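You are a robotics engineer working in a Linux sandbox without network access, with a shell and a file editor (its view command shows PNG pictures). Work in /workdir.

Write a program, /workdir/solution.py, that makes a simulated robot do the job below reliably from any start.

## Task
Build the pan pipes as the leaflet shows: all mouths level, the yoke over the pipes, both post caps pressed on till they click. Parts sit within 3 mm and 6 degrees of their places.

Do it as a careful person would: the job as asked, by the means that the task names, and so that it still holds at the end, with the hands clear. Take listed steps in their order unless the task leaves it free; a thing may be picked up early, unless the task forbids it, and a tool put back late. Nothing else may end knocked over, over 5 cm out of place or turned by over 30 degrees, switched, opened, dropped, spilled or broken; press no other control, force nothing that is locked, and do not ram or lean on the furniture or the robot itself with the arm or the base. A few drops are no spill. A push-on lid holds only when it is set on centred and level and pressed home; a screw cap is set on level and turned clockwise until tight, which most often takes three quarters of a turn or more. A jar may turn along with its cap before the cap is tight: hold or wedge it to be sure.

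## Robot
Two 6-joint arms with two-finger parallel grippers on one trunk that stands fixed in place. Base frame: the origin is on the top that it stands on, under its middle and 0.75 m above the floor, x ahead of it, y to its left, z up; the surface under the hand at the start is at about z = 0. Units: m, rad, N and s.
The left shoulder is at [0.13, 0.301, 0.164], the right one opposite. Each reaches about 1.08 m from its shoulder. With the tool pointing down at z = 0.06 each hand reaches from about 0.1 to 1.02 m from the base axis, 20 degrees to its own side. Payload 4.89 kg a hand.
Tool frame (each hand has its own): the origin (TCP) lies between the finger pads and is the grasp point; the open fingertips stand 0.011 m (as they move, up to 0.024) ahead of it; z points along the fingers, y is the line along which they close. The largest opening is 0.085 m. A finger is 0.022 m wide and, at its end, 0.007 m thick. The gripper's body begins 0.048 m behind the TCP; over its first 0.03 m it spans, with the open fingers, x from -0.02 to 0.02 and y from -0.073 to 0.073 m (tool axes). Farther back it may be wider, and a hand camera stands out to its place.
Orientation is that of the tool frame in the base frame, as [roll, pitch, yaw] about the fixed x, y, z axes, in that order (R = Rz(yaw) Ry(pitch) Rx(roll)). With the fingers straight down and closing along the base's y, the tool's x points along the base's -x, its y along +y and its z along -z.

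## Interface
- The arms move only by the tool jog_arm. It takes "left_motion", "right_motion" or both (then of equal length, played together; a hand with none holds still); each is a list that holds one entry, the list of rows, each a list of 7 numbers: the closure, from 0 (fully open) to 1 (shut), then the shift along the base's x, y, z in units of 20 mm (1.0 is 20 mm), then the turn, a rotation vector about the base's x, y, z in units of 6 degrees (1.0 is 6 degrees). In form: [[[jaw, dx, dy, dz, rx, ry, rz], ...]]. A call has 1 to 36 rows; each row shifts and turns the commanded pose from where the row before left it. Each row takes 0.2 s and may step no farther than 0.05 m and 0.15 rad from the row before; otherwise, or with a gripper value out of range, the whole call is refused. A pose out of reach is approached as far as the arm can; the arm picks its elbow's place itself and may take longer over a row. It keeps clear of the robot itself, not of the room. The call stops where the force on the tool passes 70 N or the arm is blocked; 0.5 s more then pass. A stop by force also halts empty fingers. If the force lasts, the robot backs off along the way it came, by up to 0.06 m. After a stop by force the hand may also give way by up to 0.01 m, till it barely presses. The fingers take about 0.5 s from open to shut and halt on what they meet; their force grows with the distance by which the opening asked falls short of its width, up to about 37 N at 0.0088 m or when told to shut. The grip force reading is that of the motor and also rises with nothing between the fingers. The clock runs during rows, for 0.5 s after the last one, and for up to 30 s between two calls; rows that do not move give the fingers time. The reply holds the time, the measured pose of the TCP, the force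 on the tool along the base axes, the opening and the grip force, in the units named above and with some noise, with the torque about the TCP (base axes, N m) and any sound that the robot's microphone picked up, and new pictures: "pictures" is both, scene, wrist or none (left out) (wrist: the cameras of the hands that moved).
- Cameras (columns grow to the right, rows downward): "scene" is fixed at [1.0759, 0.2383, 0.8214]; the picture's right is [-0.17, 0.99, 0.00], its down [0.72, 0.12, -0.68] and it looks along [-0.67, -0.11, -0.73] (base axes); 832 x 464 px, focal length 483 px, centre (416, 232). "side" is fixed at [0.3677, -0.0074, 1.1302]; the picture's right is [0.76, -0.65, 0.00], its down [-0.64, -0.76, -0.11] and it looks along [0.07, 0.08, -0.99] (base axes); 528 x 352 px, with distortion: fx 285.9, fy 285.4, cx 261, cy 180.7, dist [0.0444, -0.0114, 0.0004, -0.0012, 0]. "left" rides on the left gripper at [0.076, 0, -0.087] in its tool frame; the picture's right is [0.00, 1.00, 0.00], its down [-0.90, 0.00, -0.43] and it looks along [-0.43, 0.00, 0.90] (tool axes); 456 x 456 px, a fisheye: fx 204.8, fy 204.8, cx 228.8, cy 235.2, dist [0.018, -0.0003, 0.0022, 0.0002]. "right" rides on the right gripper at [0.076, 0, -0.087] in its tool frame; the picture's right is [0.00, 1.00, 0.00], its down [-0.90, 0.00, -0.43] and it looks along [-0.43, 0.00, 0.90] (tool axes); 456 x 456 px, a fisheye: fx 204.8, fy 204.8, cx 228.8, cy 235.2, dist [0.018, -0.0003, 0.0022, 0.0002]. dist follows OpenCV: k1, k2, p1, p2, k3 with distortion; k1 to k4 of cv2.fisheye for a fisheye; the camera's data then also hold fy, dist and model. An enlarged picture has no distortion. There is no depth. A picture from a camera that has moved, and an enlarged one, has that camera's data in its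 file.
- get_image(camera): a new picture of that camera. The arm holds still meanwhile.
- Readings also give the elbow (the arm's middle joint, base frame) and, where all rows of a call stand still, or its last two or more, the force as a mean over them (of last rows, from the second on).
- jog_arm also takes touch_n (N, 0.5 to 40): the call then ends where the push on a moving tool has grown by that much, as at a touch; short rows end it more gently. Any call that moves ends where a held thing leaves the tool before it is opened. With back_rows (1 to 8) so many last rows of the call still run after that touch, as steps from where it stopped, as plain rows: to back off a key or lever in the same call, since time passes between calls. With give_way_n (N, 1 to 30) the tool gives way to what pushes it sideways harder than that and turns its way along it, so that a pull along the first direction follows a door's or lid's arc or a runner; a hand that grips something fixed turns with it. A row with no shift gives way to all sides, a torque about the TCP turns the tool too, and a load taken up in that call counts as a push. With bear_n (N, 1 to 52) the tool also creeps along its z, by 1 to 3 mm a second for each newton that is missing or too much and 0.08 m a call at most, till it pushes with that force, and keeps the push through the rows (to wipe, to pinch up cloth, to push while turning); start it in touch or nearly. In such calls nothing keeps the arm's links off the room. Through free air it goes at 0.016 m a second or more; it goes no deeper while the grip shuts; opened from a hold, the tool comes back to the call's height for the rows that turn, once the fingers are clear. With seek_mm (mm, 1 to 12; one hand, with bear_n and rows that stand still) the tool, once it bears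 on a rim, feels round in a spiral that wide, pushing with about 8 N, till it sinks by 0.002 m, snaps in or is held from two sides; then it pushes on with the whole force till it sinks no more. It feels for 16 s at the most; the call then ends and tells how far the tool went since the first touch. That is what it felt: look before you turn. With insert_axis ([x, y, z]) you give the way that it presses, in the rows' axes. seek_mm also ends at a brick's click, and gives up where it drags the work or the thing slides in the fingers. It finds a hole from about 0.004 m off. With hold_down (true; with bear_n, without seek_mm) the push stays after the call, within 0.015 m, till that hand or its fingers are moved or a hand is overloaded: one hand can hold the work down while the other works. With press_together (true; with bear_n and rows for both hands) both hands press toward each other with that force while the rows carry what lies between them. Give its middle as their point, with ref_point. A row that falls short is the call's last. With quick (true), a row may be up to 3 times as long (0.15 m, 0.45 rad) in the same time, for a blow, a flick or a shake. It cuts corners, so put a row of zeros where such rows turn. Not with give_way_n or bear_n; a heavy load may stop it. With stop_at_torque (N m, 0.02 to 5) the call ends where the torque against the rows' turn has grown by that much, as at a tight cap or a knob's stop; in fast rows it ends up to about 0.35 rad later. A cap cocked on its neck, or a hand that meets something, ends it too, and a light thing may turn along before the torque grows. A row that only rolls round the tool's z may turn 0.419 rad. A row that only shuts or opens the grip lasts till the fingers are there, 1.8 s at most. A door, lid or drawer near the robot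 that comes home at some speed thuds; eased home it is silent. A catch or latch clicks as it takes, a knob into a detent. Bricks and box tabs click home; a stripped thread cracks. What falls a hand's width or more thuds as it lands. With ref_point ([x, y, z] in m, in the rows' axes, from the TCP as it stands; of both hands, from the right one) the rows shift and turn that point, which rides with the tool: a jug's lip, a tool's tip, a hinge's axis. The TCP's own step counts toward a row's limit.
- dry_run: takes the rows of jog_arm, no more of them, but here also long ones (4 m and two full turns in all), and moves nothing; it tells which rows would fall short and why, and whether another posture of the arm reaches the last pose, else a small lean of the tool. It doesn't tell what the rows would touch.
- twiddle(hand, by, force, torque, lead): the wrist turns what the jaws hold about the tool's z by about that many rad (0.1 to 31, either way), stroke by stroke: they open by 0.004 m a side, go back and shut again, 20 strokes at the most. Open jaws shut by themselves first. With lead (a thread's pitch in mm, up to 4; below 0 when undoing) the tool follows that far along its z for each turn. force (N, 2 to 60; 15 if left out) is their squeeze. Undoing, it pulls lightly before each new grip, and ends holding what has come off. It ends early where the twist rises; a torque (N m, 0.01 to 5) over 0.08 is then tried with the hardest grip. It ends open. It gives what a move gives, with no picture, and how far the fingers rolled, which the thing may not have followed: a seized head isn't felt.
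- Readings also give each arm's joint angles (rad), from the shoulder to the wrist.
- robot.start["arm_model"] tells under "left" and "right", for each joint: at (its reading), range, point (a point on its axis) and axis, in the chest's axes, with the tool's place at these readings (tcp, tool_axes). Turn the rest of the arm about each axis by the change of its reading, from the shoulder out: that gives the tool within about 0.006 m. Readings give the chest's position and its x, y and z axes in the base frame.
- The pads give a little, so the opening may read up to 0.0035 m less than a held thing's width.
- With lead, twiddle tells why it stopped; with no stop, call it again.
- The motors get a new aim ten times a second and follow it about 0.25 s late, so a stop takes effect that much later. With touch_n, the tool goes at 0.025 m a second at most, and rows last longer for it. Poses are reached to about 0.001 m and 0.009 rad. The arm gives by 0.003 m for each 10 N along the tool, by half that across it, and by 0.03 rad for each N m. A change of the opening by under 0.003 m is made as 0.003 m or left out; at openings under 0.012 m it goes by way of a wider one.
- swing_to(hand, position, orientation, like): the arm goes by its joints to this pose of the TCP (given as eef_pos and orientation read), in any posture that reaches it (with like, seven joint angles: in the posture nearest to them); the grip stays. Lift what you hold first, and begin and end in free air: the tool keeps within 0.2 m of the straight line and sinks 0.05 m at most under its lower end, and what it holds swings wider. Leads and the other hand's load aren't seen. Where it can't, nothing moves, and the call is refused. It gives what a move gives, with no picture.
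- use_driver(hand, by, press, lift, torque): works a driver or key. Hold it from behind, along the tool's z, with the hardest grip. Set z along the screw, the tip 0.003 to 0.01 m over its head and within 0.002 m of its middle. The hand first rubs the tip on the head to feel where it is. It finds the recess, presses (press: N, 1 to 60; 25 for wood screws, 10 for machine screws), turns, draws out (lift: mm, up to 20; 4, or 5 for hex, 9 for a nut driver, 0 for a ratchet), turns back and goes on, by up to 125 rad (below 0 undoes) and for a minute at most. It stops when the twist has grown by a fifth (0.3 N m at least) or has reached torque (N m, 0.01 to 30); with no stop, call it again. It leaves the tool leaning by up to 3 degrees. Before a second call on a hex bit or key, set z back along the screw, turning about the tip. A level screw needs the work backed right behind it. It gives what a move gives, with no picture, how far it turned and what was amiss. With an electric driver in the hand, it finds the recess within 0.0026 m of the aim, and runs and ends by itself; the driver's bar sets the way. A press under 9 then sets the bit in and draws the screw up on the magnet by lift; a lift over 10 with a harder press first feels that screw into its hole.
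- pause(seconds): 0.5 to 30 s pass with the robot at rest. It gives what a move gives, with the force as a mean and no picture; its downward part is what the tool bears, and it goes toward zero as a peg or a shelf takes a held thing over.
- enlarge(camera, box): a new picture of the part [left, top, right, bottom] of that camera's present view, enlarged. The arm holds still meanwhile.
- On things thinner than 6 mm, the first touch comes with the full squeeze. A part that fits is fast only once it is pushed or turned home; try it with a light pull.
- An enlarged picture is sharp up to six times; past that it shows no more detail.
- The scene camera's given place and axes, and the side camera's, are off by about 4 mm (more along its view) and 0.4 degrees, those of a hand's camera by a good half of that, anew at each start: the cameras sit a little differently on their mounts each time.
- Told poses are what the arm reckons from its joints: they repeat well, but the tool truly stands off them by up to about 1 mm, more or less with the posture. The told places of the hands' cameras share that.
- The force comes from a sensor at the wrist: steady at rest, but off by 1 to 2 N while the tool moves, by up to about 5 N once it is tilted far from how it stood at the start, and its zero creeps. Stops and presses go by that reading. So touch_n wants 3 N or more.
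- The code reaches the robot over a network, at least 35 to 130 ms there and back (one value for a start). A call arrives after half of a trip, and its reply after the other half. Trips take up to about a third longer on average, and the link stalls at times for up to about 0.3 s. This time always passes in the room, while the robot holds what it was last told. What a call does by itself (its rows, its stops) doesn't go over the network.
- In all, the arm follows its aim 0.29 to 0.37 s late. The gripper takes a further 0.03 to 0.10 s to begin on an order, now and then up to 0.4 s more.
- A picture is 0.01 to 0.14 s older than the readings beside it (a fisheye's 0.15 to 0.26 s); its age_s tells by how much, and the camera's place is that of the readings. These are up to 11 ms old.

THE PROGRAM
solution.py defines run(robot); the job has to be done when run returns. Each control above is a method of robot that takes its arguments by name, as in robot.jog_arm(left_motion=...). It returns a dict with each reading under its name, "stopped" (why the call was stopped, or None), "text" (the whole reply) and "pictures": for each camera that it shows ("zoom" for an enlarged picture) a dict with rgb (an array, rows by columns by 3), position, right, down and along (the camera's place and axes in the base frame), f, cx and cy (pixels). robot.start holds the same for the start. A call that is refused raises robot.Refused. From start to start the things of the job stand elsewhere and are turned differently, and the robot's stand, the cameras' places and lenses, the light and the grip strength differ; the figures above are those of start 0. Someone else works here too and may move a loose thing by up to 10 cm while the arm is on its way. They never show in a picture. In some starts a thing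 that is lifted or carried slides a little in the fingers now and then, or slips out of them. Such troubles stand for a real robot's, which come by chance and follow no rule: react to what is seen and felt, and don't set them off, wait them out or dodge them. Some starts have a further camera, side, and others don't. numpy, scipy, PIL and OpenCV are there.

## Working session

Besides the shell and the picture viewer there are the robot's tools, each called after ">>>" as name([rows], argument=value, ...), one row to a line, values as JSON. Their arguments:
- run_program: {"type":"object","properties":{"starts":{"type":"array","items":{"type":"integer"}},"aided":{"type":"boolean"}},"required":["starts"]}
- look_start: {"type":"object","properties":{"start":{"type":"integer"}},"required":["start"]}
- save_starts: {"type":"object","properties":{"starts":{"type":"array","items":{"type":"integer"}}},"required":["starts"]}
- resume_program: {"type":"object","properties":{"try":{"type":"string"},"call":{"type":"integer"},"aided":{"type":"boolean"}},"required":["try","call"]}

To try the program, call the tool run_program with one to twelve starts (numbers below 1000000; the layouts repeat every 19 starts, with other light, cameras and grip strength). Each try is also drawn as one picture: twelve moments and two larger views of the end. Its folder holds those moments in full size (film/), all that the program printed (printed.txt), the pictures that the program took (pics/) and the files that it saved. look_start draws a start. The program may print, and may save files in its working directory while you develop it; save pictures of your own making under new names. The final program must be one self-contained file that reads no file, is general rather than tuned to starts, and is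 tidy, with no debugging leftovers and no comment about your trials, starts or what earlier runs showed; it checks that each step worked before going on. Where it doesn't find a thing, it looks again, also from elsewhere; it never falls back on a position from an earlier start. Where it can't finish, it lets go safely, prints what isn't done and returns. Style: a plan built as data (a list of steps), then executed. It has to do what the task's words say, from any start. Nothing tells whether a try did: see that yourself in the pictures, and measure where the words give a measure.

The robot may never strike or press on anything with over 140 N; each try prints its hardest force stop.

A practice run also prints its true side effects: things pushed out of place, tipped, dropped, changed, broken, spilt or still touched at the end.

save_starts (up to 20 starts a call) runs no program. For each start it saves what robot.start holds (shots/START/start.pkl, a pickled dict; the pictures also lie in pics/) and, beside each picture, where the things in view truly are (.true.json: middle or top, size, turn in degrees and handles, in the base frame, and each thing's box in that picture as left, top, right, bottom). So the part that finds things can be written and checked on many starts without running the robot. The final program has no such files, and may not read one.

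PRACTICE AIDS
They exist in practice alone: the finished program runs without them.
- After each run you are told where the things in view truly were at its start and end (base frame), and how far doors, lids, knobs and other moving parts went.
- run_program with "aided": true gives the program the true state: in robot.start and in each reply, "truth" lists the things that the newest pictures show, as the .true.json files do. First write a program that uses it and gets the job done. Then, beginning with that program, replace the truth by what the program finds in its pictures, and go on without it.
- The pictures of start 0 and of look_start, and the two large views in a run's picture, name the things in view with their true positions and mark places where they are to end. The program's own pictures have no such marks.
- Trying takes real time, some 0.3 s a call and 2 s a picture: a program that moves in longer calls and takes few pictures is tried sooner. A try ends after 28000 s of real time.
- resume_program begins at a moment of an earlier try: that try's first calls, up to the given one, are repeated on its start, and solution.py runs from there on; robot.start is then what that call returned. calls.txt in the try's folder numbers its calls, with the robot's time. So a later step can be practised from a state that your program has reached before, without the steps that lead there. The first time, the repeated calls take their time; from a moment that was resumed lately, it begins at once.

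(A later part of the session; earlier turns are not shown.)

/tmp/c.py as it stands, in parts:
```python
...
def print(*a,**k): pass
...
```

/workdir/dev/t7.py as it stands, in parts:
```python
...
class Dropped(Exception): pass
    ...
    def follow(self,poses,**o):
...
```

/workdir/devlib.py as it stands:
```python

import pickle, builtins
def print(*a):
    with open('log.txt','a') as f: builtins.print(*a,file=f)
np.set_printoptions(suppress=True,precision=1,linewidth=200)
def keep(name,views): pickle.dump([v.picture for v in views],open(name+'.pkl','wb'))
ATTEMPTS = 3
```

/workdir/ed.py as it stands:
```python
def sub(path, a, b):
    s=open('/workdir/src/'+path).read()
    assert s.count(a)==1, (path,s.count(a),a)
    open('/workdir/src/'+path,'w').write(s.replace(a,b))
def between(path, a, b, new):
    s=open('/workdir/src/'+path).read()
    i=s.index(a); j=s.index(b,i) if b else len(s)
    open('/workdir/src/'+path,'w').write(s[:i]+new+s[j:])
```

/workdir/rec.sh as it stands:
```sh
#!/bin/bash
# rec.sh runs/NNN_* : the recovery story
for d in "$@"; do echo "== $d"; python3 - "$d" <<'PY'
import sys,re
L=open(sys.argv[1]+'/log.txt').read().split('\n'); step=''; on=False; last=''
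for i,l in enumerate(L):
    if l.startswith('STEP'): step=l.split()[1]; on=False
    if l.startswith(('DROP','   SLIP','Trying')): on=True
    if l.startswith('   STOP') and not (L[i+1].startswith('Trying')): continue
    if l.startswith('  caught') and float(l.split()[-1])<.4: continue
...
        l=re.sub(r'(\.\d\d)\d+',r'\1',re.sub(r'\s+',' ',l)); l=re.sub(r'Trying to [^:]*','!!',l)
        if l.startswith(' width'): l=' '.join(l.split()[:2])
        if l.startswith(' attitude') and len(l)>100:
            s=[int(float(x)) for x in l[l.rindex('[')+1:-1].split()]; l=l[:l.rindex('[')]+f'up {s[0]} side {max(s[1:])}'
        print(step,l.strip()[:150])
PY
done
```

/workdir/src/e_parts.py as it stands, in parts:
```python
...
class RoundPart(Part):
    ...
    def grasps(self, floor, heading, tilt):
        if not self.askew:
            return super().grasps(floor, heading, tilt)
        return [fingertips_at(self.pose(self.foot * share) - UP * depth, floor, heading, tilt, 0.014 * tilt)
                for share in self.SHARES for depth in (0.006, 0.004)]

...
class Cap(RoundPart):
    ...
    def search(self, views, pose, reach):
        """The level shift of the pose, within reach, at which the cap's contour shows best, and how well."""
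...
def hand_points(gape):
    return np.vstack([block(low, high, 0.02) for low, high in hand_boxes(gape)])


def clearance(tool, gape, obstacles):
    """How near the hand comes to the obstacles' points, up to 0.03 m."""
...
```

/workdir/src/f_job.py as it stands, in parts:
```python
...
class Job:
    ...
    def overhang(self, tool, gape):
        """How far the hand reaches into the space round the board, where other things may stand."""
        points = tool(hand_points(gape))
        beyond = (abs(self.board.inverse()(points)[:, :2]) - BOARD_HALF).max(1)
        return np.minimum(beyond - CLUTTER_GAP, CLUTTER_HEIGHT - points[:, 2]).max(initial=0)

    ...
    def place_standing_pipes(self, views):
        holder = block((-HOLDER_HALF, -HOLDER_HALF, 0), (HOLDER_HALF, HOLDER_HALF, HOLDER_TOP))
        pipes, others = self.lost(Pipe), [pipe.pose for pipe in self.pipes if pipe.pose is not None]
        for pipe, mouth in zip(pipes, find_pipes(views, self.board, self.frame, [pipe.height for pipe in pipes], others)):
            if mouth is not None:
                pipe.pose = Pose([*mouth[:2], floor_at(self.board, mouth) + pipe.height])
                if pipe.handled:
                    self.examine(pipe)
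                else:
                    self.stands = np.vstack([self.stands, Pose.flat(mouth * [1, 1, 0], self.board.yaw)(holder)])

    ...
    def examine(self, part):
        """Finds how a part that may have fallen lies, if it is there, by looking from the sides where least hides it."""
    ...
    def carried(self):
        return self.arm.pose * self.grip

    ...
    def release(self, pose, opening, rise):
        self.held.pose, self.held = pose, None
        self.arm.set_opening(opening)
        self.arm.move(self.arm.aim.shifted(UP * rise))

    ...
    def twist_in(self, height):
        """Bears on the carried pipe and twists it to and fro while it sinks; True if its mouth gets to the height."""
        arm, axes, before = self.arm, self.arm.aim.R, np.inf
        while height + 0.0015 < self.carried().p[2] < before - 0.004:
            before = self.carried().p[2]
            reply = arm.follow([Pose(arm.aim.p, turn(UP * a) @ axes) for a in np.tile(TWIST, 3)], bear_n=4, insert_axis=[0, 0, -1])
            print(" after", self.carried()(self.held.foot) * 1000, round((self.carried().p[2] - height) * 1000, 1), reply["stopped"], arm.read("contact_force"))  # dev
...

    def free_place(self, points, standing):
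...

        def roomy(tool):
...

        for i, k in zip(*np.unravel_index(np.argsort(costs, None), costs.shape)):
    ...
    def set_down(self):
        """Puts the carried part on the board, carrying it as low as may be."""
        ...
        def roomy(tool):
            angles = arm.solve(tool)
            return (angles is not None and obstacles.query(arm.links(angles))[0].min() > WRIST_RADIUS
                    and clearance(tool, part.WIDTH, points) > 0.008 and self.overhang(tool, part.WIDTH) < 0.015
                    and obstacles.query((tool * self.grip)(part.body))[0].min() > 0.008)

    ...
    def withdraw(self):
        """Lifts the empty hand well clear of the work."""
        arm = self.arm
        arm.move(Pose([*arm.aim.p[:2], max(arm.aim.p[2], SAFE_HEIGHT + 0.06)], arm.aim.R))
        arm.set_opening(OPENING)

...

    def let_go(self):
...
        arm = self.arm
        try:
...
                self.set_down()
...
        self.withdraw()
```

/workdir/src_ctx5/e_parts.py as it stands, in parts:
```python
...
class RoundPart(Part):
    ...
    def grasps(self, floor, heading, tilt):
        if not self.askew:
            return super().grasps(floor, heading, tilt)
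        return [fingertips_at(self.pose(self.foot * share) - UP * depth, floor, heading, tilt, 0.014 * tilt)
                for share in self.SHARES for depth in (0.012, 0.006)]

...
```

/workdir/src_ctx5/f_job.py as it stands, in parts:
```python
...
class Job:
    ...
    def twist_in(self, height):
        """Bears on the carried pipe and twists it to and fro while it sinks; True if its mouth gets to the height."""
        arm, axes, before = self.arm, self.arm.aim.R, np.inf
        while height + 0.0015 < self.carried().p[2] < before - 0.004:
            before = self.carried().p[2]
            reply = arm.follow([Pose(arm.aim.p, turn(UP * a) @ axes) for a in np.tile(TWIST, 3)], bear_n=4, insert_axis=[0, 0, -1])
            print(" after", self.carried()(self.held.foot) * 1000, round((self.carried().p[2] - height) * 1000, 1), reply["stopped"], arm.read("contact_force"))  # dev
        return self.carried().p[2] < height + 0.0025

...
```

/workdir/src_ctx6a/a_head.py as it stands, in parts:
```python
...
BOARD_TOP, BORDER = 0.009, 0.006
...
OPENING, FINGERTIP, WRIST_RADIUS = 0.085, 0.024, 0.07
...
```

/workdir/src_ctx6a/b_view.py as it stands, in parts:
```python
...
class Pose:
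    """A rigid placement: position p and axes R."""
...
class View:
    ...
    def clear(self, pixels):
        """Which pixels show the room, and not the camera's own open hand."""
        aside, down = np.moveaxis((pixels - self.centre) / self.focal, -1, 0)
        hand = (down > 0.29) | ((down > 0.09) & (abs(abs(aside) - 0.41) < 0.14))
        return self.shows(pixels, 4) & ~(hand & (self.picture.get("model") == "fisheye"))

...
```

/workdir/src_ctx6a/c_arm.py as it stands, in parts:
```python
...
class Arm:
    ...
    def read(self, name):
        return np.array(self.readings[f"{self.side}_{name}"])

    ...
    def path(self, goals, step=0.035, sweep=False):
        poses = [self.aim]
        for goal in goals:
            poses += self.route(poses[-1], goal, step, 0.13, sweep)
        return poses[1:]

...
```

```bash
cd /workdir
python3 - <<'EOF'
from ed import *
sub('f_job.py','return self.carried().p[2] < height + 0.0025','return self.carried().p[2] < height + 0.006')
sub('f_job.py','''                if not pipe.handled:
                    self.stands''','''                if pipe.handled:
                    self.examine(pipe)
                else:
                    self.stands''')
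sub('e_parts.py','for depth in (0.012, 0.006)]','for depth in (0.006, 0.004)]')
sub('f_job.py','''        def roomy(tool):
            return (tool(hand_points(part.GAPE))[:, 2].min() > BOARD_TOP and self.overhang(tool, part.GAPE) < 0.008
                    and clearance(tool, part.GAPE, points) > 0.01)
''','''        def roomy(tool):
            return (tool(hand_points(part.GAPE))[:, 2].min() > BOARD_TOP - 0.006 * (not standing)
                    and self.overhang(tool, part.GAPE) < 0.008 and clearance(tool, part.GAPE, points) > 0.01)
''')
between('f_job.py','    def let_go(self):',None,'''    def let_go(self):
        """Puts what is carried on the board, or else on what lies under it, and lifts the hand clear."""
        arm = self.arm
        try:
            if arm.holding:
                self.set_down()
        except Trouble:
            if arm.holding:
                arm.follow(arm.path([Pose([*arm.aim.p[:2], FINGERTIP], arm.aim.R)], 0.005), touch_n=4)
                self.release(self.carried(), self.held.GAPE, 0.04)
        self.withdraw()
''')
EOF
sed -i 's/^CHANCE = .*/CHANCE = dict(pipe=(.5,1), cap=(1,1), yoke=(0,1))/' dev/t7.py && ./build.sh dev/t7.py && cp -r src src_ctx6a
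```

```text
(no output)
```

>>> run_program(starts=[13,11,6,15], aided=true)

```text
start 13: the program ran to its end; ended at 1493 s after 889 calls; force stops 0; side effects: none; picture: runs/032_start13/film.png
truly, at the start (base frame, m): do pipe middle [0.405, 0.37, 0.096], turned -90.0 degrees; re pipe middle [0.305, -0.05, 0.087], turned -90.0 degrees; mi pipe middle [0.305, 0.44, 0.079], turned -90.0 degrees; fa pipe middle [0.405, -0.12, 0.075], turned -90.0 degrees; sol pipe middle [0.305, 0.37, 0.069], turned -90.0 degrees; la pipe middle [0.305, -0.19, 0.063], turned -90.0 degrees; si pipe middle [0.305, 0.51, 0.057], turned -90.0 degrees; high do pipe middle [0.405, -0.05, 0.055], turned -90.0 degrees; high re pipe middle [0.405, 0.44, 0.051], turned -90.0 degrees; pipe yoke middle [0.215, 0.16, 0.025], turned -90.0 degrees; post cap middle [0.184, 0.433, 0.017], turned -4.0 degrees; post cap middle [0.429, 0.19, 0.017], turned -79.0 degrees; bar lamp arm middle [0.475, 0.946, 0.322], turned to -0.0 degrees (shut 0.0, open 50.0); bar lamp middle [0.475, 0.845, 0.142], turned 0.0 degrees; pan pipe frame middle [0.36, 0.16, 0.09], turned -90.0 degrees; bar lamp switch middle [0.44, 0.845, 0.023], turned to -0.0 degrees (shut 0.0, open 24.0)
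truly, at the end (base frame, m): do pipe middle [0.402, 0.201, 0.113], turned -114.0 degrees; re pipe middle [0.391, 0.184, 0.122], turned -113.0 degrees; mi pipe middle [0.379, 0.167, 0.13], turned -114.0 degrees; fa pipe middle [0.368, 0.15, 0.134], turned -113.0 degrees; sol pipe middle [0.356, 0.133, 0.14], turned 112.0 degrees; la pipe middle [0.345, 0.116, 0.146], turned 66.0 degrees; si pipe middle [0.333, 0.099, 0.152], turned -105.0 degrees; high do pipe middle [0.322, 0.082, 0.154], turned -114.0 degrees; high re pipe middle [0.309, 0.066, 0.159], turned -114.0 degrees; pipe yoke middle [0.357, 0.132, 0.162], turned -126.0 degrees; post cap middle [0.4, 0.535, 0.017], turned -48.0 degrees; post cap middle [0.458, 0.237, 0.017], turned -91.0 degrees; pan pipe frame middle [0.351, 0.136, 0.094], turned -126.0 degrees; rubber stamp middle [0.23, -1.0, 0.034], turned -90.0 degrees; pan pipe work board middle [0.325, 0.16, 0.016], turned -90.0 degrees; electric pencil sharpener start key middle [0.555, 0.312, 0.112], slid to -0.0 (shut 0.0, open 0.003)
truly, parts that move: bar lamp arm turns from 0 (shut) to 50 (open) degrees: -0 at the start, -0 to -0 on the way, -0 at the end; bar lamp switch turns from 0 (shut) to 24 (open) degrees: -0 at the start, -0 to -0 on the way, -0 at the end; electric pencil sharpener start key slides from 0 (shut) to 3 (open) mm: -0 at the start, -0 to -0 on the way, -0 at the end; card terminal six key slides from 0 (shut) to 3 (open) mm: -0 at the start, -0 to -0 on the way, -0 at the end; electric pencil sharpener shavings drawer slides from 0 (shut) to 70 (open) mm: 0 at the start, 0 to 0 on the way, 0 at the end; label printer battery cover turns from 0 (shut) to 115 (open) degrees: 0 at the start, 0 to 0 on the way, 0 at the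 end; label printer letter q key slides from 0 (shut) to 3 (open) mm: -0 at the start, -0 to -0 on the way, -0 at the end; label printer letter w key slides from 0 (shut) to 3 (open) mm: -0 at the start, -0 to -0 on the way, -0 at the end

start 11: the program ran to its end; ended at 890 s after 547 calls; force stops 0; side effects: none; picture: runs/032_start11/film.png
truly, at the start (base frame, m): do pipe middle [0.405, 0.32, 0.096], turned -90.0 degrees; re pipe middle [0.305, -0.1, 0.087], turned -90.0 degrees; mi pipe middle [0.305, 0.39, 0.079], turned -90.0 degrees; fa pipe middle [0.405, -0.17, 0.075], turned -90.0 degrees; sol pipe middle [0.305, 0.32, 0.069], turned -90.0 degrees; la pipe middle [0.305, -0.24, 0.063], turned -90.0 degrees; si pipe middle [0.305, 0.46, 0.057], turned -90.0 degrees; high do pipe middle [0.405, -0.1, 0.055], turned -90.0 degrees; high re pipe middle [0.405, 0.39, 0.051], turned -90.0 degrees; pipe yoke middle [0.215, 0.11, 0.025], turned -90.0 degrees; post cap middle [0.439, 0.34, 0.017], turned -115.0 degrees; post cap middle [0.168, 0.099, 0.017], turned 178.0 degrees; battery charger middle [0.578, 0.02, 0.014], turned -90.0 degrees; electric pencil sharpener start key middle [0.555, 0.262, 0.112], slid to -0.0 (shut 0.0, open 0.003); battery charger plug middle [0.745, -0.05, 0.075], turned -90.0 degrees; electric pencil sharpener middle [0.59, 0.25, 0.055], turned -90.0 degrees
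truly, at the end (base frame, m): do pipe middle [0.36, 0.192, 0.11], turned -73.0 degrees; re pipe middle [0.36, 0.171, 0.119], turned -90.0 degrees; mi pipe middle [0.36, 0.151, 0.127], turned -90.0 degrees; fa pipe middle [0.361, 0.13, 0.131], turned -90.0 degrees; sol pipe middle [0.361, 0.11, 0.137], turned -90.0 degrees; la pipe middle [0.361, 0.089, 0.143], turned -90.0 degrees; si pipe middle [0.361, 0.069, 0.148], turned -88.0 degrees; high do pipe middle [0.361, 0.048, 0.151], turned -91.0 degrees; high re pipe middle [0.361, 0.028, 0.155], turned -56.0 degrees; pipe yoke middle [0.361, 0.11, 0.159], turned -90.0 degrees; post cap middle [0.361, 0.216, 0.171], turned -86.0 degrees; post cap middle [0.36, 0.004, 0.171], turned -139.0 degrees; pan pipe frame middle [0.361, 0.11, 0.09], turned -90.0 degrees; record card middle [0.23, -0.917, 0.001], turned -86.0 degrees; card terminal six key middle [0.259, -0.784, 0.028], slid to -0.0 (shut 0.0, open 0.003); card terminal three key middle [0.28, -0.784, 0.028], slid to -0.0 (shut 0.0, open 0.003)
truly, parts that move: electric pencil sharpener start key slides from 0 (shut) to 3 (open) mm: -0 at the start, -0 to -0 on the way, -0 at the end; electric pencil sharpener shavings drawer slides from 0 (shut) to 70 (open) mm: 0 at the start, 0 to 0 on the way, 0 at the end; label printer battery cover turns from 0 (shut) to 115 (open) degrees: 0 at the start, 0 to 0 on the way, 0 at the end; label printer letter q key slides from 0 (shut) to 3 (open) mm: -0 at the start, -0 to -0 on the way, -0 at the end; label printer letter w key slides from 0 (shut) to 3 (open) mm: -0 at the start, -0 to -0 on the way, -0 at the end; label printer letter a key slides from 0 (shut) to 3 (open) mm: -0 at the start, -0 to -0 on the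 way, -0 at the end; card terminal six key slides from 0 (shut) to 3 (open) mm: -0 at the start, -0 to -0 on the way, -0 at the end; card terminal three key slides from 0 (shut) to 3 (open) mm: -0 at the start, -0 to -0 on the way, -0 at the end

start 6: the program ran to its end; ended at 1321 s after 782 calls; force stops 0; side effects: none; picture: runs/032_start6/film.png
truly, at the start (base frame, m): do pipe middle [0.405, 0.37, 0.096], turned -90.0 degrees; re pipe middle [0.305, -0.05, 0.087], turned -90.0 degrees; mi pipe middle [0.305, 0.44, 0.079], turned -90.0 degrees; fa pipe middle [0.405, -0.12, 0.075], turned -90.0 degrees; sol pipe middle [0.305, 0.37, 0.069], turned -90.0 degrees; la pipe middle [0.305, -0.19, 0.063], turned -90.0 degrees; si pipe middle [0.305, 0.51, 0.057], turned -90.0 degrees; high do pipe middle [0.405, -0.05, 0.055], turned -90.0 degrees; high re pipe middle [0.405, 0.44, 0.051], turned -90.0 degrees; pipe yoke middle [0.215, 0.16, 0.025], turned -90.0 degrees; post cap middle [0.197, 0.329, 0.017], turned 7.0 degrees; post cap middle [0.157, 0.232, 0.017], turned 149.0 degrees; bar lamp arm middle [0.475, 0.946, 0.322], turned to -0.0 degrees (shut 0.0, open 50.0); pan pipe frame middle [0.36, 0.16, 0.09], turned -90.0 degrees; bar lamp middle [0.475, 0.845, 0.142], turned 0.0 degrees; pan pipe work board middle [0.325, 0.16, 0.016], turned -90.0 degrees
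truly, at the end (base frame, m): do pipe middle [0.361, 0.241, 0.11], turned -89.0 degrees; re pipe middle [0.361, 0.221, 0.119], turned -89.0 degrees; mi pipe middle [0.361, 0.2, 0.127], turned -90.0 degrees; fa pipe middle [0.361, 0.18, 0.131], turned -90.0 degrees; sol pipe middle [0.361, 0.159, 0.137], turned 169.0 degrees; la pipe middle [0.362, 0.139, 0.143], turned -90.0 degrees; si pipe middle [0.362, 0.119, 0.148], turned -89.0 degrees; high do pipe middle [0.362, 0.098, 0.151], turned 98.0 degrees; high re pipe middle [0.362, 0.077, 0.155], turned -90.0 degrees; pipe yoke middle [0.362, 0.16, 0.159], turned -90.0 degrees; post cap middle [0.361, 0.265, 0.171], turned 46.0 degrees; post cap middle [0.362, 0.053, 0.171], turned -166.0 degrees; pan pipe frame middle [0.361, 0.159, 0.09], turned -90.0 degrees; rubber stamp middle [0.23, -1.0, 0.034], turned -90.0 degrees; pan pipe work board middle [0.325, 0.16, 0.016], turned -90.0 degrees; record card middle [0.23, -0.867, 0.001], turned -86.0 degrees
truly, parts that move: bar lamp arm turns from 0 (shut) to 50 (open) degrees: -0 at the start, -0 to -0 on the way, -0 at the end; bar lamp switch turns from 0 (shut) to 24 (open) degrees: -0 at the start, -0 to -0 on the way, -0 at the end; electric pencil sharpener start key slides from 0 (shut) to 3 (open) mm: -0 at the start, -0 to -0 on the way, -0 at the end; electric pencil sharpener shavings drawer slides from 0 (shut) to 70 (open) mm: 0 at the start, 0 to 0 on the way, 0 at the end; label printer battery cover turns from 0 (shut) to 115 (open) degrees: 0 at the start, 0 to 0 on the way, 0 at the end; label printer letter q key slides from 0 (shut) to 3 (open) mm: -0 at the start, -0 to -0 on the way, -0 at the end; label printer letter w key slides from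 0 (shut) to 3 (open) mm: -0 at the start, -0 to -0 on the way, -0 at the end; label printer letter a key slides from 0 (shut) to 3 (open) mm: -0 at the start, -0 to -0 on the way, -0 at the end

start 15: the program ran to its end; ended at 675 s after 384 calls; force stops 0; side effects: none; picture: runs/032_start15/film.png
truly, at the start (base frame, m): do pipe middle [0.405, 0.52, 0.096], turned -90.0 degrees; re pipe middle [0.305, 0.1, 0.087], turned -90.0 degrees; mi pipe middle [0.305, 0.59, 0.079], turned -90.0 degrees; fa pipe middle [0.405, 0.03, 0.075], turned -90.0 degrees; sol pipe middle [0.305, 0.52, 0.069], turned -90.0 degrees; la pipe middle [0.305, -0.04, 0.063], turned -90.0 degrees; si pipe middle [0.305, 0.66, 0.057], turned -90.0 degrees; high do pipe middle [0.405, 0.1, 0.055], turned -90.0 degrees; high re pipe middle [0.405, 0.59, 0.051], turned -90.0 degrees; pipe yoke middle [0.215, 0.31, 0.025], turned -90.0 degrees; post cap middle [0.46, 0.366, 0.017], turned 125.0 degrees; post cap middle [0.425, -0.027, 0.017], turned -144.0 degrees; headphones middle [0.122, 0.945, 0.02], turned 100.0 degrees; bar lamp arm middle [0.475, 1.096, 0.322], turned to -0.0 degrees (shut 0.0, open 50.0); label printer battery cover middle [0.351, -0.155, 0.032], turned to 0.0 degrees (shut 0.0, open 115.0); label printer letter q key middle [0.285, -0.132, 0.026], slid to -0.0 (shut 0.0, open 0.003)
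truly, at the end (base frame, m): do pipe middle [0.359, 0.391, 0.11], turned -89.0 degrees; re pipe middle [0.457, 0.406, 0.017], turned -20.0 degrees; mi pipe middle [0.305, 0.59, 0.079], turned -90.0 degrees; fa pipe middle [0.405, 0.03, 0.075], turned -90.0 degrees; sol pipe middle [0.305, 0.52, 0.069], turned -90.0 degrees; la pipe middle [0.305, -0.04, 0.063], turned -90.0 degrees; si pipe middle [0.305, 0.66, 0.057], turned -90.0 degrees; high do pipe middle [0.405, 0.1, 0.055], turned -90.0 degrees; high re pipe middle [0.405, 0.59, 0.051], turned -90.0 degrees; pipe yoke middle [0.215, 0.31, 0.025], turned -90.0 degrees; post cap middle [0.46, 0.366, 0.017], turned 125.0 degrees; post cap middle [0.425, -0.027, 0.017], turned -144.0 degrees; electric pencil sharpener start key middle [0.564, 0.463, 0.112], slid to -0.0 (shut 0.0, open 0.003); electric pencil sharpener middle [0.599, 0.451, 0.055], turned -90.0 degrees; rubber stamp middle [0.23, -0.85, 0.034], turned -90.0 degrees; electric pencil sharpener shavings drawer middle [0.588, 0.451, 0.019], slid to 0.0 (shut 0.0, open 0.07)
truly, parts that move: bar lamp arm turns from 0 (shut) to 50 (open) degrees: -0 at the start, -0 to -0 on the way, -0 at the end; label printer battery cover turns from 0 (shut) to 115 (open) degrees: 0 at the start, 0 to 0 on the way, 0 at the end; label printer letter q key slides from 0 (shut) to 3 (open) mm: -0 at the start, -0 to -0 on the way, -0 at the end; bar lamp switch turns from 0 (shut) to 24 (open) degrees: -0 at the start, -0 to -0 on the way, -0 at the end; electric pencil sharpener start key slides from 0 (shut) to 3 (open) mm: -0 at the start, -0 to -0 on the way, -0 at the end; electric pencil sharpener shavings drawer slides from 0 (shut) to 70 (open) mm: 0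 at the start, 0 to 0 on the way, 0 at the end; label printer letter w key slides from 0 (shut) to 3 (open) mm: -0 at the start, -0 to -0 on the way, -0 at the end; label printer letter a key slides from 0 (shut) to 3 (open) mm: -0 at the start, -0 to -0 on the way, -0 at the end
```

```bash
cd /workdir; ./rec.sh runs/032_* | grep -v " width \| down \["
```

```text
== runs/032_start11
8 DROP si pipe [382.6 337.5 296. ]
8 DROP truth [379. 354. 58.] 1
8 attitude [379. 353.4 56.9] 1.16 0.9 [0.46, 0.01]
8 grasp si pipe 270 0 0.15 9.0 38.0
10 DROP high re pipe [412.8 144.4 282. ]
10 DROP truth [418. 156. 51.] 0
10 attitude [417.8 155.8 49.6] 0.26 0.9 [0.17, 0.01]
10 grasp high re pipe 232 30 1.23 9.0 38.0
10 grasp high re pipe 270 0 0.12 9.0 38.0
12 DROP post cap [438.6 339.6 196.1]
12 DROP truth [440. 340. 17.] 0
12 DROP truth [168. 99. 17.] 0
12 attitude [439.2 339.7 16.9] 0.0 up 74 side 43
12 grasp post cap 45 0 0.33 9.0 32.0
14 DROP post cap [270.5 33.6 260. ]
14 DROP truth [360. 216. 171.] 0
14 DROP truth [262. 38. 17.] 0
14 attitude [260.8 38.2 16.9] 0.0 up 65 side 42
14 grasp post cap 248 0 0.2 9.0 32.0
16 DONE 889.8
== runs/032_start13
2 DROP do pipe [398.2 336.4 373.8]
2 DROP truth [397. 366. 96.] 6
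2 attitude [397.4 365.6 95.1] 6.38 0.57 [0.39, 0.02]
2 grasp do pipe 202 38 0.34 9.0 38.0
2 grasp do pipe 270 0 0.12 9.0 38.0
6 DROP sol pipe [359.4 160.3 319. ]
6 DROP truth [275. 109. 17.] 90
6 fallen [274.9 105.5 15.7] [78.9 78.9] 0.7 288
6 attitude [274.4 108.5 16.7] 90.19 0.94 [0.41, 0.00]
6 grasp sol pipe 258 0 0.95 9.0 38.0
6 attitude [246.7 -11.6 17.1] 89.95 0.74 [0.49, 0.00]
6 grasp sol pipe 258 45 0.34 9.0 38.0
6 !!: the sol pipe is not where it was.
6 fallen [279.8 48.1 18.2] [67. 82.5] 0.74 403
6 attitude [280.4 50.5 16.8] 89.87 0.8 [0.45, 0.00]
6 grasp sol pipe 248 0 0.85 9.0 38.0
6 attitude [226.1 -31.6 16.8] 89.89 0.73 [0.47, 0.00]
6 grasp sol pipe 249 45 0.34 9.0 38.0
6 grasp sol pipe 270 0 0.12 9.0 38.0
7 DROP la pipe [363.3 -5.4 306.7]
7 DROP truth [ 314. -162. 17.] 90
7 fallen [ 312.9 -161. 17. ] [-179.8 86.6] 0.52 248
7 attitude [ 313.4 -161.7 16.8] 90.65 0.68 [0.43, 0.00]
7 grasp la pipe 179 0 1.21 9.0 38.0
7 attitude [ 264.9 -129.9 16.7] 90.63 0.81 [0.50, 0.01]
7 grasp la pipe 30 38 0.37 9.0 38.0
7 grasp la pipe 270 0 0.12 9.0 38.0
9 DROP high do pipe [404.7 -50.1 291.4]
9 DROP truth [406. -51. 55.] 0
9 attitude [405.4 -56.5 54.6] 7.01 0.54 [0.31, 0.02]
9 grasp high do pipe 270 0 0.21 9.0 38.0
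9 grasp high do pipe 270 0 0.12 9.0 38.0
12 DROP post cap [384.6 510.1 131.9]
12 DROP truth [400. 535. 17.] 180
12 DROP truth [429. 190. 17.] 0
12 attitude [399.4 534.7 18.4] 89.99 up 33 side 36
12 attitude [361.1 42.3 28.3] 89.99 up 16 side 41
12 grasp post cap 89 52 0.56 9.0 32.0
12 SLIP 1330.2 [266.6 23.9 170.2] stopped in row 16 (left hand): the held thing left the tool; the commanded pose is now the measured one
12 !!: the part slipped out of the fingers.
12 !!: the frame could not be measured.
12 !!: the frame could not be measured.
12 !!: the frame could not be measured.
12 !!: the frame could not be measured.
12 GAVE UP
12 DONE 1492.8
== runs/032_start15
3 DROP re pipe [359.2 371.3 355.4]
3 DROP truth [457. 406. 17.] 90
3 fallen [460.4 405.6 14. ] [-110.4 90. ] 0.82 292
3 attitude [457.4 406.3 17.3] 90.33 0.81 [0.01, 0.08]
3 grasp re pipe 250 38 0.82 9.0 38.0
3 STOP 246.1 [463.5 420.6 73.1] [ 0.9 -0. 36.4] [ 0.5 -0.2 -1.3] [-7. 6. -1.]
3 !!: something lies in the way beside the re pipe.
3 fallen [457.8 407.8 14. ] [-109.5 90. ] 0.8 295
3 attitude [457.4 406.2 17.1] 90.50 0.82 [0.01, 0.09]
3 grasp re pipe 250 38 1.03 9.0 38.0
3 STOP 349.7 [467.6 435.3 76.3] [-0.3 0.1 39.6] [-0.1 -0.6 -2.1] [-8. 2. 2.]
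3 !!: something lies in the way beside the re pipe.
3 fallen [460.5 408.6 12.5] [-108.3 86.4] 0.78 312
3 attitude [457.4 406.2 17. ] 90.35 0.84 [0.00, 0.09]
3 grasp re pipe 250 45 1.19 9.0 38.0
3 !!: the left hand fell short: out of reach.
3 fallen [460.6 404.9 17.5] [-111.7 87.3] 0.79 302
3 attitude [457.5 406.5 17. ] 90.22 0.82 [0.01, 0.09]
3 grasp re pipe 250 45 1.17 9.0 38.0
3 !!: the left hand fell short: out of reach.
3 fallen [458.3 410.6 15.3] [-110.9 85.9] 0.78 282
3 attitude [457.4 406.1 17.3] 90.43 0.84 [0.01, 0.08]
3 grasp re pipe 250 45 1.2 9.0 38.0
3 STOP 670.4 [468.8 437.3 76.5] [ 0.3 0.5 40.3] [ 0.2 0. -1.2] [-9. 3. 3.]
3 !!: something lies in the way beside the re pipe.
3 GAVE UP
3 DONE 675.1
== runs/032_start6
6 DROP sol pipe [359.9 160.6 319.3]
6 DROP truth [521. 149. 8.] 90
6 fallen [518.6 151.4 9.8] [-105.7 86.1] 0.74 357
6 attitude [520.9 147.8 7.7] 92.55 0.75 [0.45, 0.00]
6 grasp sol pipe 74 38 2.36 0.0 24.0
6 grasp sol pipe 270 0 0.12 9.0 38.0
9 DROP high do pipe [381.6 41. 291.3]
9 DROP truth [381. 21. 27.] 77
9 fallen [382.2 23.4 28.4] [90.2 66.8] 0.75 428
9 attitude [381.4 20. 26.9] 75.48 0.85 [0.36, 0.00]
9 grasp high do pipe 87 45 1.43 9.0 38.0
9 attitude [225.2 -30.7 17.1] 90.14 0.97 [0.37, 0.00]
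9 grasp high do pipe 268 45 0.34 9.0 38.0
9 !!: the high do pipe is not where it was.
9 fallen [165.6 -95.8 15.3] [80.8 76.1] 0.71 314
9 attitude [166.3 -95.6 16.8] 90.56 0.94 [0.37, 0.00]
9 grasp high do pipe 265 45 0.81 9.0 38.0
9 grasp high do pipe 270 0 0.12 9.0 38.0
12 DROP post cap [247.1 188.4 228. ]
12 DROP truth [288. 195. 17.] 90
12 DROP truth [157. 232. 17.] 0
12 attitude [287.9 195.1 16.6] 89.99 up 20 side 58
12 grasp post cap 30 45 0.41 9.0 32.0
12 attitude [210.6 172.3 16.6] 0.0 up 77 side 43
12 grasp post cap 90 0 0.16 9.0 32.0
14 DROP post cap [359.8 53.9 260. ]
14 DROP truth [360. 266. 171.] 0
14 DROP truth [338. 61. 30.] 0
14 attitude [338.8 61. 29.8] 0.0 up 74 side 41
14 grasp post cap 15 45 3.0 9.0 32.0
14 attitude [246.1 10.3 16.9] 0.0 up 80 side 44
14 grasp post cap 270 0 0.16 9.0 32.0
16 DONE 1320.7
```

```bash
cd /workdir
for f in runs/03[012]*/log.txt; do python3 - $f <<'EOF'
import sys,re
L=open(sys.argv[1]).read().split('\n')
for i,l in enumerate(L):
    if l.startswith(' set down') and re.search(r'\[ *0\. +[\d.]+ +-[345]\d',l):
        w=[x for x in L[i-4:i] if x.startswith(' width')]; g=[x for x in L[i-8:i] if x.startswith(' grasp')]
        nxt=[x for x in L[i+1:i+7] if x.startswith((' down','  spot','Trying'))][:2]
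        print(sys.argv[1][5:16],g[-1][7:30],w[-1][7:],'|',l[10:52],'|',' '.join(re.sub(r'\s+',' ',x)[:52] for x in nxt))
EOF
done; ls runs/032_start13/exam*; grep -n "attitude\|lying" runs/032_start13/log.txt | tail -5 | cut -c1-190
```

```text
030_start12 mi pipe 240 45 0.34 9.0 0.0152 21.1 [ 1.3 -1.   2.7] | [224.9 119.1 149.1] [  0.  240.2 -45.3] 0. |  down [-0.4 0.4 -0.3] [-1.4 2.4 -0.8]  spot [0.3 0.8 0. ] -0.9 0.53 1.0
030_start16 high do pipe 270 45 0.3 0.0155 34.0 [ 0.  -3.5  0.4] | [225.3 -70.9 100.9] [  0.  270.3 -45.2] 0. |  down [ 0.8 -0.2 0.5] [-0.9 4. -0.2]  spot [ 0.6 -0.7 -0. ] -0.1 0.6 1.0
032_start13 sol pipe 249 45 0.34 9. 0.0152 41.1 [ 1.3 -1.7 -0.3] | [225.4 -11.2 128.4] [  0.  248.7 -44.9] 0. |  down [0.4 0. 0. ] [-0.2 1.6 1.5]  spot [ 0.4 -0.8 0. ] -0.9 0.59 1.0
032_start13 la pipe 30 38 0.37 9.0  0.0152 40.8 [ 0.2  0.4 -0.1] | [ 225.8 -131.3  116.4] [  0.   30.1 -52.8] |  down [ 0.2 -0.4 0.5] [ 0.8 -1.7 0.1]  spot [-0.2 -1.2 0. ] -0.7 0.62 1.0
032_start6/ sol pipe 74 38 2.36 0.0 0.0151 43.3 [ 0.3 -1.9  1.7] | [465.6 150.  128.4] [  0.   90.  -54.6] 0. |  down [0.2 0.4 1.3] [-0.6 2. -0.8]  spot [-2.9 -3.2 0. ] 0.0 0.55 1.0
032_start6/ high do pipe 265 45 0.8 0.0156 43.5 [-1.1  2.4 -0.6] | [186.6 -71.1 100.9] [  0.  270.  -45.6] 0. |  down [ 0.1 -0.4 0.1] [-0.2 -1.8 3.1]  spot [ 0.2 0.2 -0. ] -0.7 0.58 1.0
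runs/032_start13/exam1040.pkl
runs/032_start13/exam1176.pkl
runs/032_start13/exam1213.pkl
runs/032_start13/exam1294.pkl
runs/032_start13/exam1310.pkl
runs/032_start13/exam175.pkl
runs/032_start13/exam462.pkl
runs/032_start13/exam503.pkl
runs/032_start13/exam603.pkl
runs/032_start13/exam643.pkl
runs/032_start13/exam815.pkl
runs/032_start13/exam852.pkl
289:  attitude [384.8 509.8  16.8] 0.0 [76. 33. 39. 30. 29. 35. 40. 44. 40. 31. 33. 33. 29. 33. 37. 27. 32. 30. 41. 39. 35. 35. 32. 32. 38.]
301:  attitude [399.4 534.7  18.4] 89.99999999999999 [33. 20. 29. 20. 17. 17. 27. 36. 30. 20. 19. 18. 21. 32. 29. 16. 16. 19. 23. 33. 16. 20. 16. 17. 20.]
302:  attitude [361.1  42.3  28.3] 89.99999999999999 [16. 13.  6.  4.  5.  7. 12. 36. 11.  9.  7.  6.  6. 17. 10.  8. 11. 12. 32. 41. 33. 20. 11.  7.  8.]
304:  lying 0.43
305:  lying 0.88
```

```bash
cd /workdir && wc -l src/*.py && cat build.sh && cat ed.py && cat summ.sh rec.sh
```

```text
   49 src/a_head.py
  258 src/b_view.py
  197 src/c_arm.py
  246 src/d_find.py
  356 src/e_parts.py
  617 src/f_job.py
   41 src/g_run.py
 1764 total
#!/bin/bash
# build.sh            -> final, dev lines stripped
# build.sh dev/x.py   -> dev build with logging and the override
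if [ -n "$1" ]; then cat /workdir/src/*.py /workdir/devlib.py "$1" > /workdir/solution.py
else cat /workdir/src/*.py | grep -v '# dev$' > /workdir/solution.py; fi
python3 -m py_compile /workdir/solution.py
def sub(path, a, b):
    s=open('/workdir/src/'+path).read()
    assert s.count(a)==1, (path,s.count(a),a)
    open('/workdir/src/'+path,'w').write(s.replace(a,b))
def between(path, a, b, new):
    s=open('/workdir/src/'+path).read()
    i=s.index(a); j=s.index(b,i) if b else len(s)
    open('/workdir/src/'+path,'w').write(s[:i]+new+s[j:])
#!/bin/bash
# summ.sh runs/NNN_* : troubles and outliers
for d in "$@"; do echo "== $d"; python3 - "$d" <<'PY'
import sys,re
L=open(sys.argv[1]+'/log.txt').read().split('\n')
step=''
for l in L:
    if l.startswith('STEP'): step=l.split()[1]
    show=any(k in l for k in ('Trying','GAVE','DONE','Trace','Error','SLIP','thud','set down','stir','Letting'))
    nums=[float(x) for x in re.findall(r'-?\d+\.?\d*(?:e-?\d+)?',l)]
    if l.startswith(' held'):
        v=nums[1:]
        if max(map(abs,v[6:9]))>2.5 or v[9]<0.72: show=True
    if l.startswith('  frame') and (max(map(abs,nums[:2]))>1 or nums[3]<0.55): show=True
    if l.startswith(' grasp') and nums[1]>0: show=True; l=l[:60]
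    if l.startswith(' after') and nums[3]>2.5: show=True
    if l.startswith('frame') and nums[-1]<0.7: show=True
    if show: print(step,l[:170])
PY
done
#!/bin/bash
# rec.sh runs/NNN_* : the recovery story
for d in "$@"; do echo "== $d"; python3 - "$d" <<'PY'
import sys,re
L=open(sys.argv[1]+'/log.txt').read().split('\n'); step=''; on=False; last=''
for i,l in enumerate(L):
    if l.startswith('STEP'): step=l.split()[1]; on=False
    if l.startswith(('DROP','   SLIP','Trying')): on=True
    if l.startswith('   STOP') and not (L[i+1].startswith('Trying')): continue
    if l.startswith('  caught') and float(l.split()[-1])<.4: continue
    if on and l.startswith(('DROP','   SLIP','Trying','GAVE','fallen','  caught','  attitude',' grasp',' set down',' down',' width','Letting','   STOP')) or any(k in l for k in ('DONE','Trace','Error','  File','thud')):
        l=re.sub(r'(\.\d\d)\d+',r'\1',re.sub(r'\s+',' ',l)); l=re.sub(r'Trying to [^:]*','!!',l)
        if l.startswith(' width'): l=' '.join(l.split()[:2])
        if l.startswith(' attitude') and len(l)>100:
            s=[int(float(x)) for x in l[l.rindex('[')+1:-1].split()]; l=l[:l.rindex('[')]+f'up {s[0]} side {max(s[1:])}'
        print(step,l.strip()[:150])
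PY
done
```

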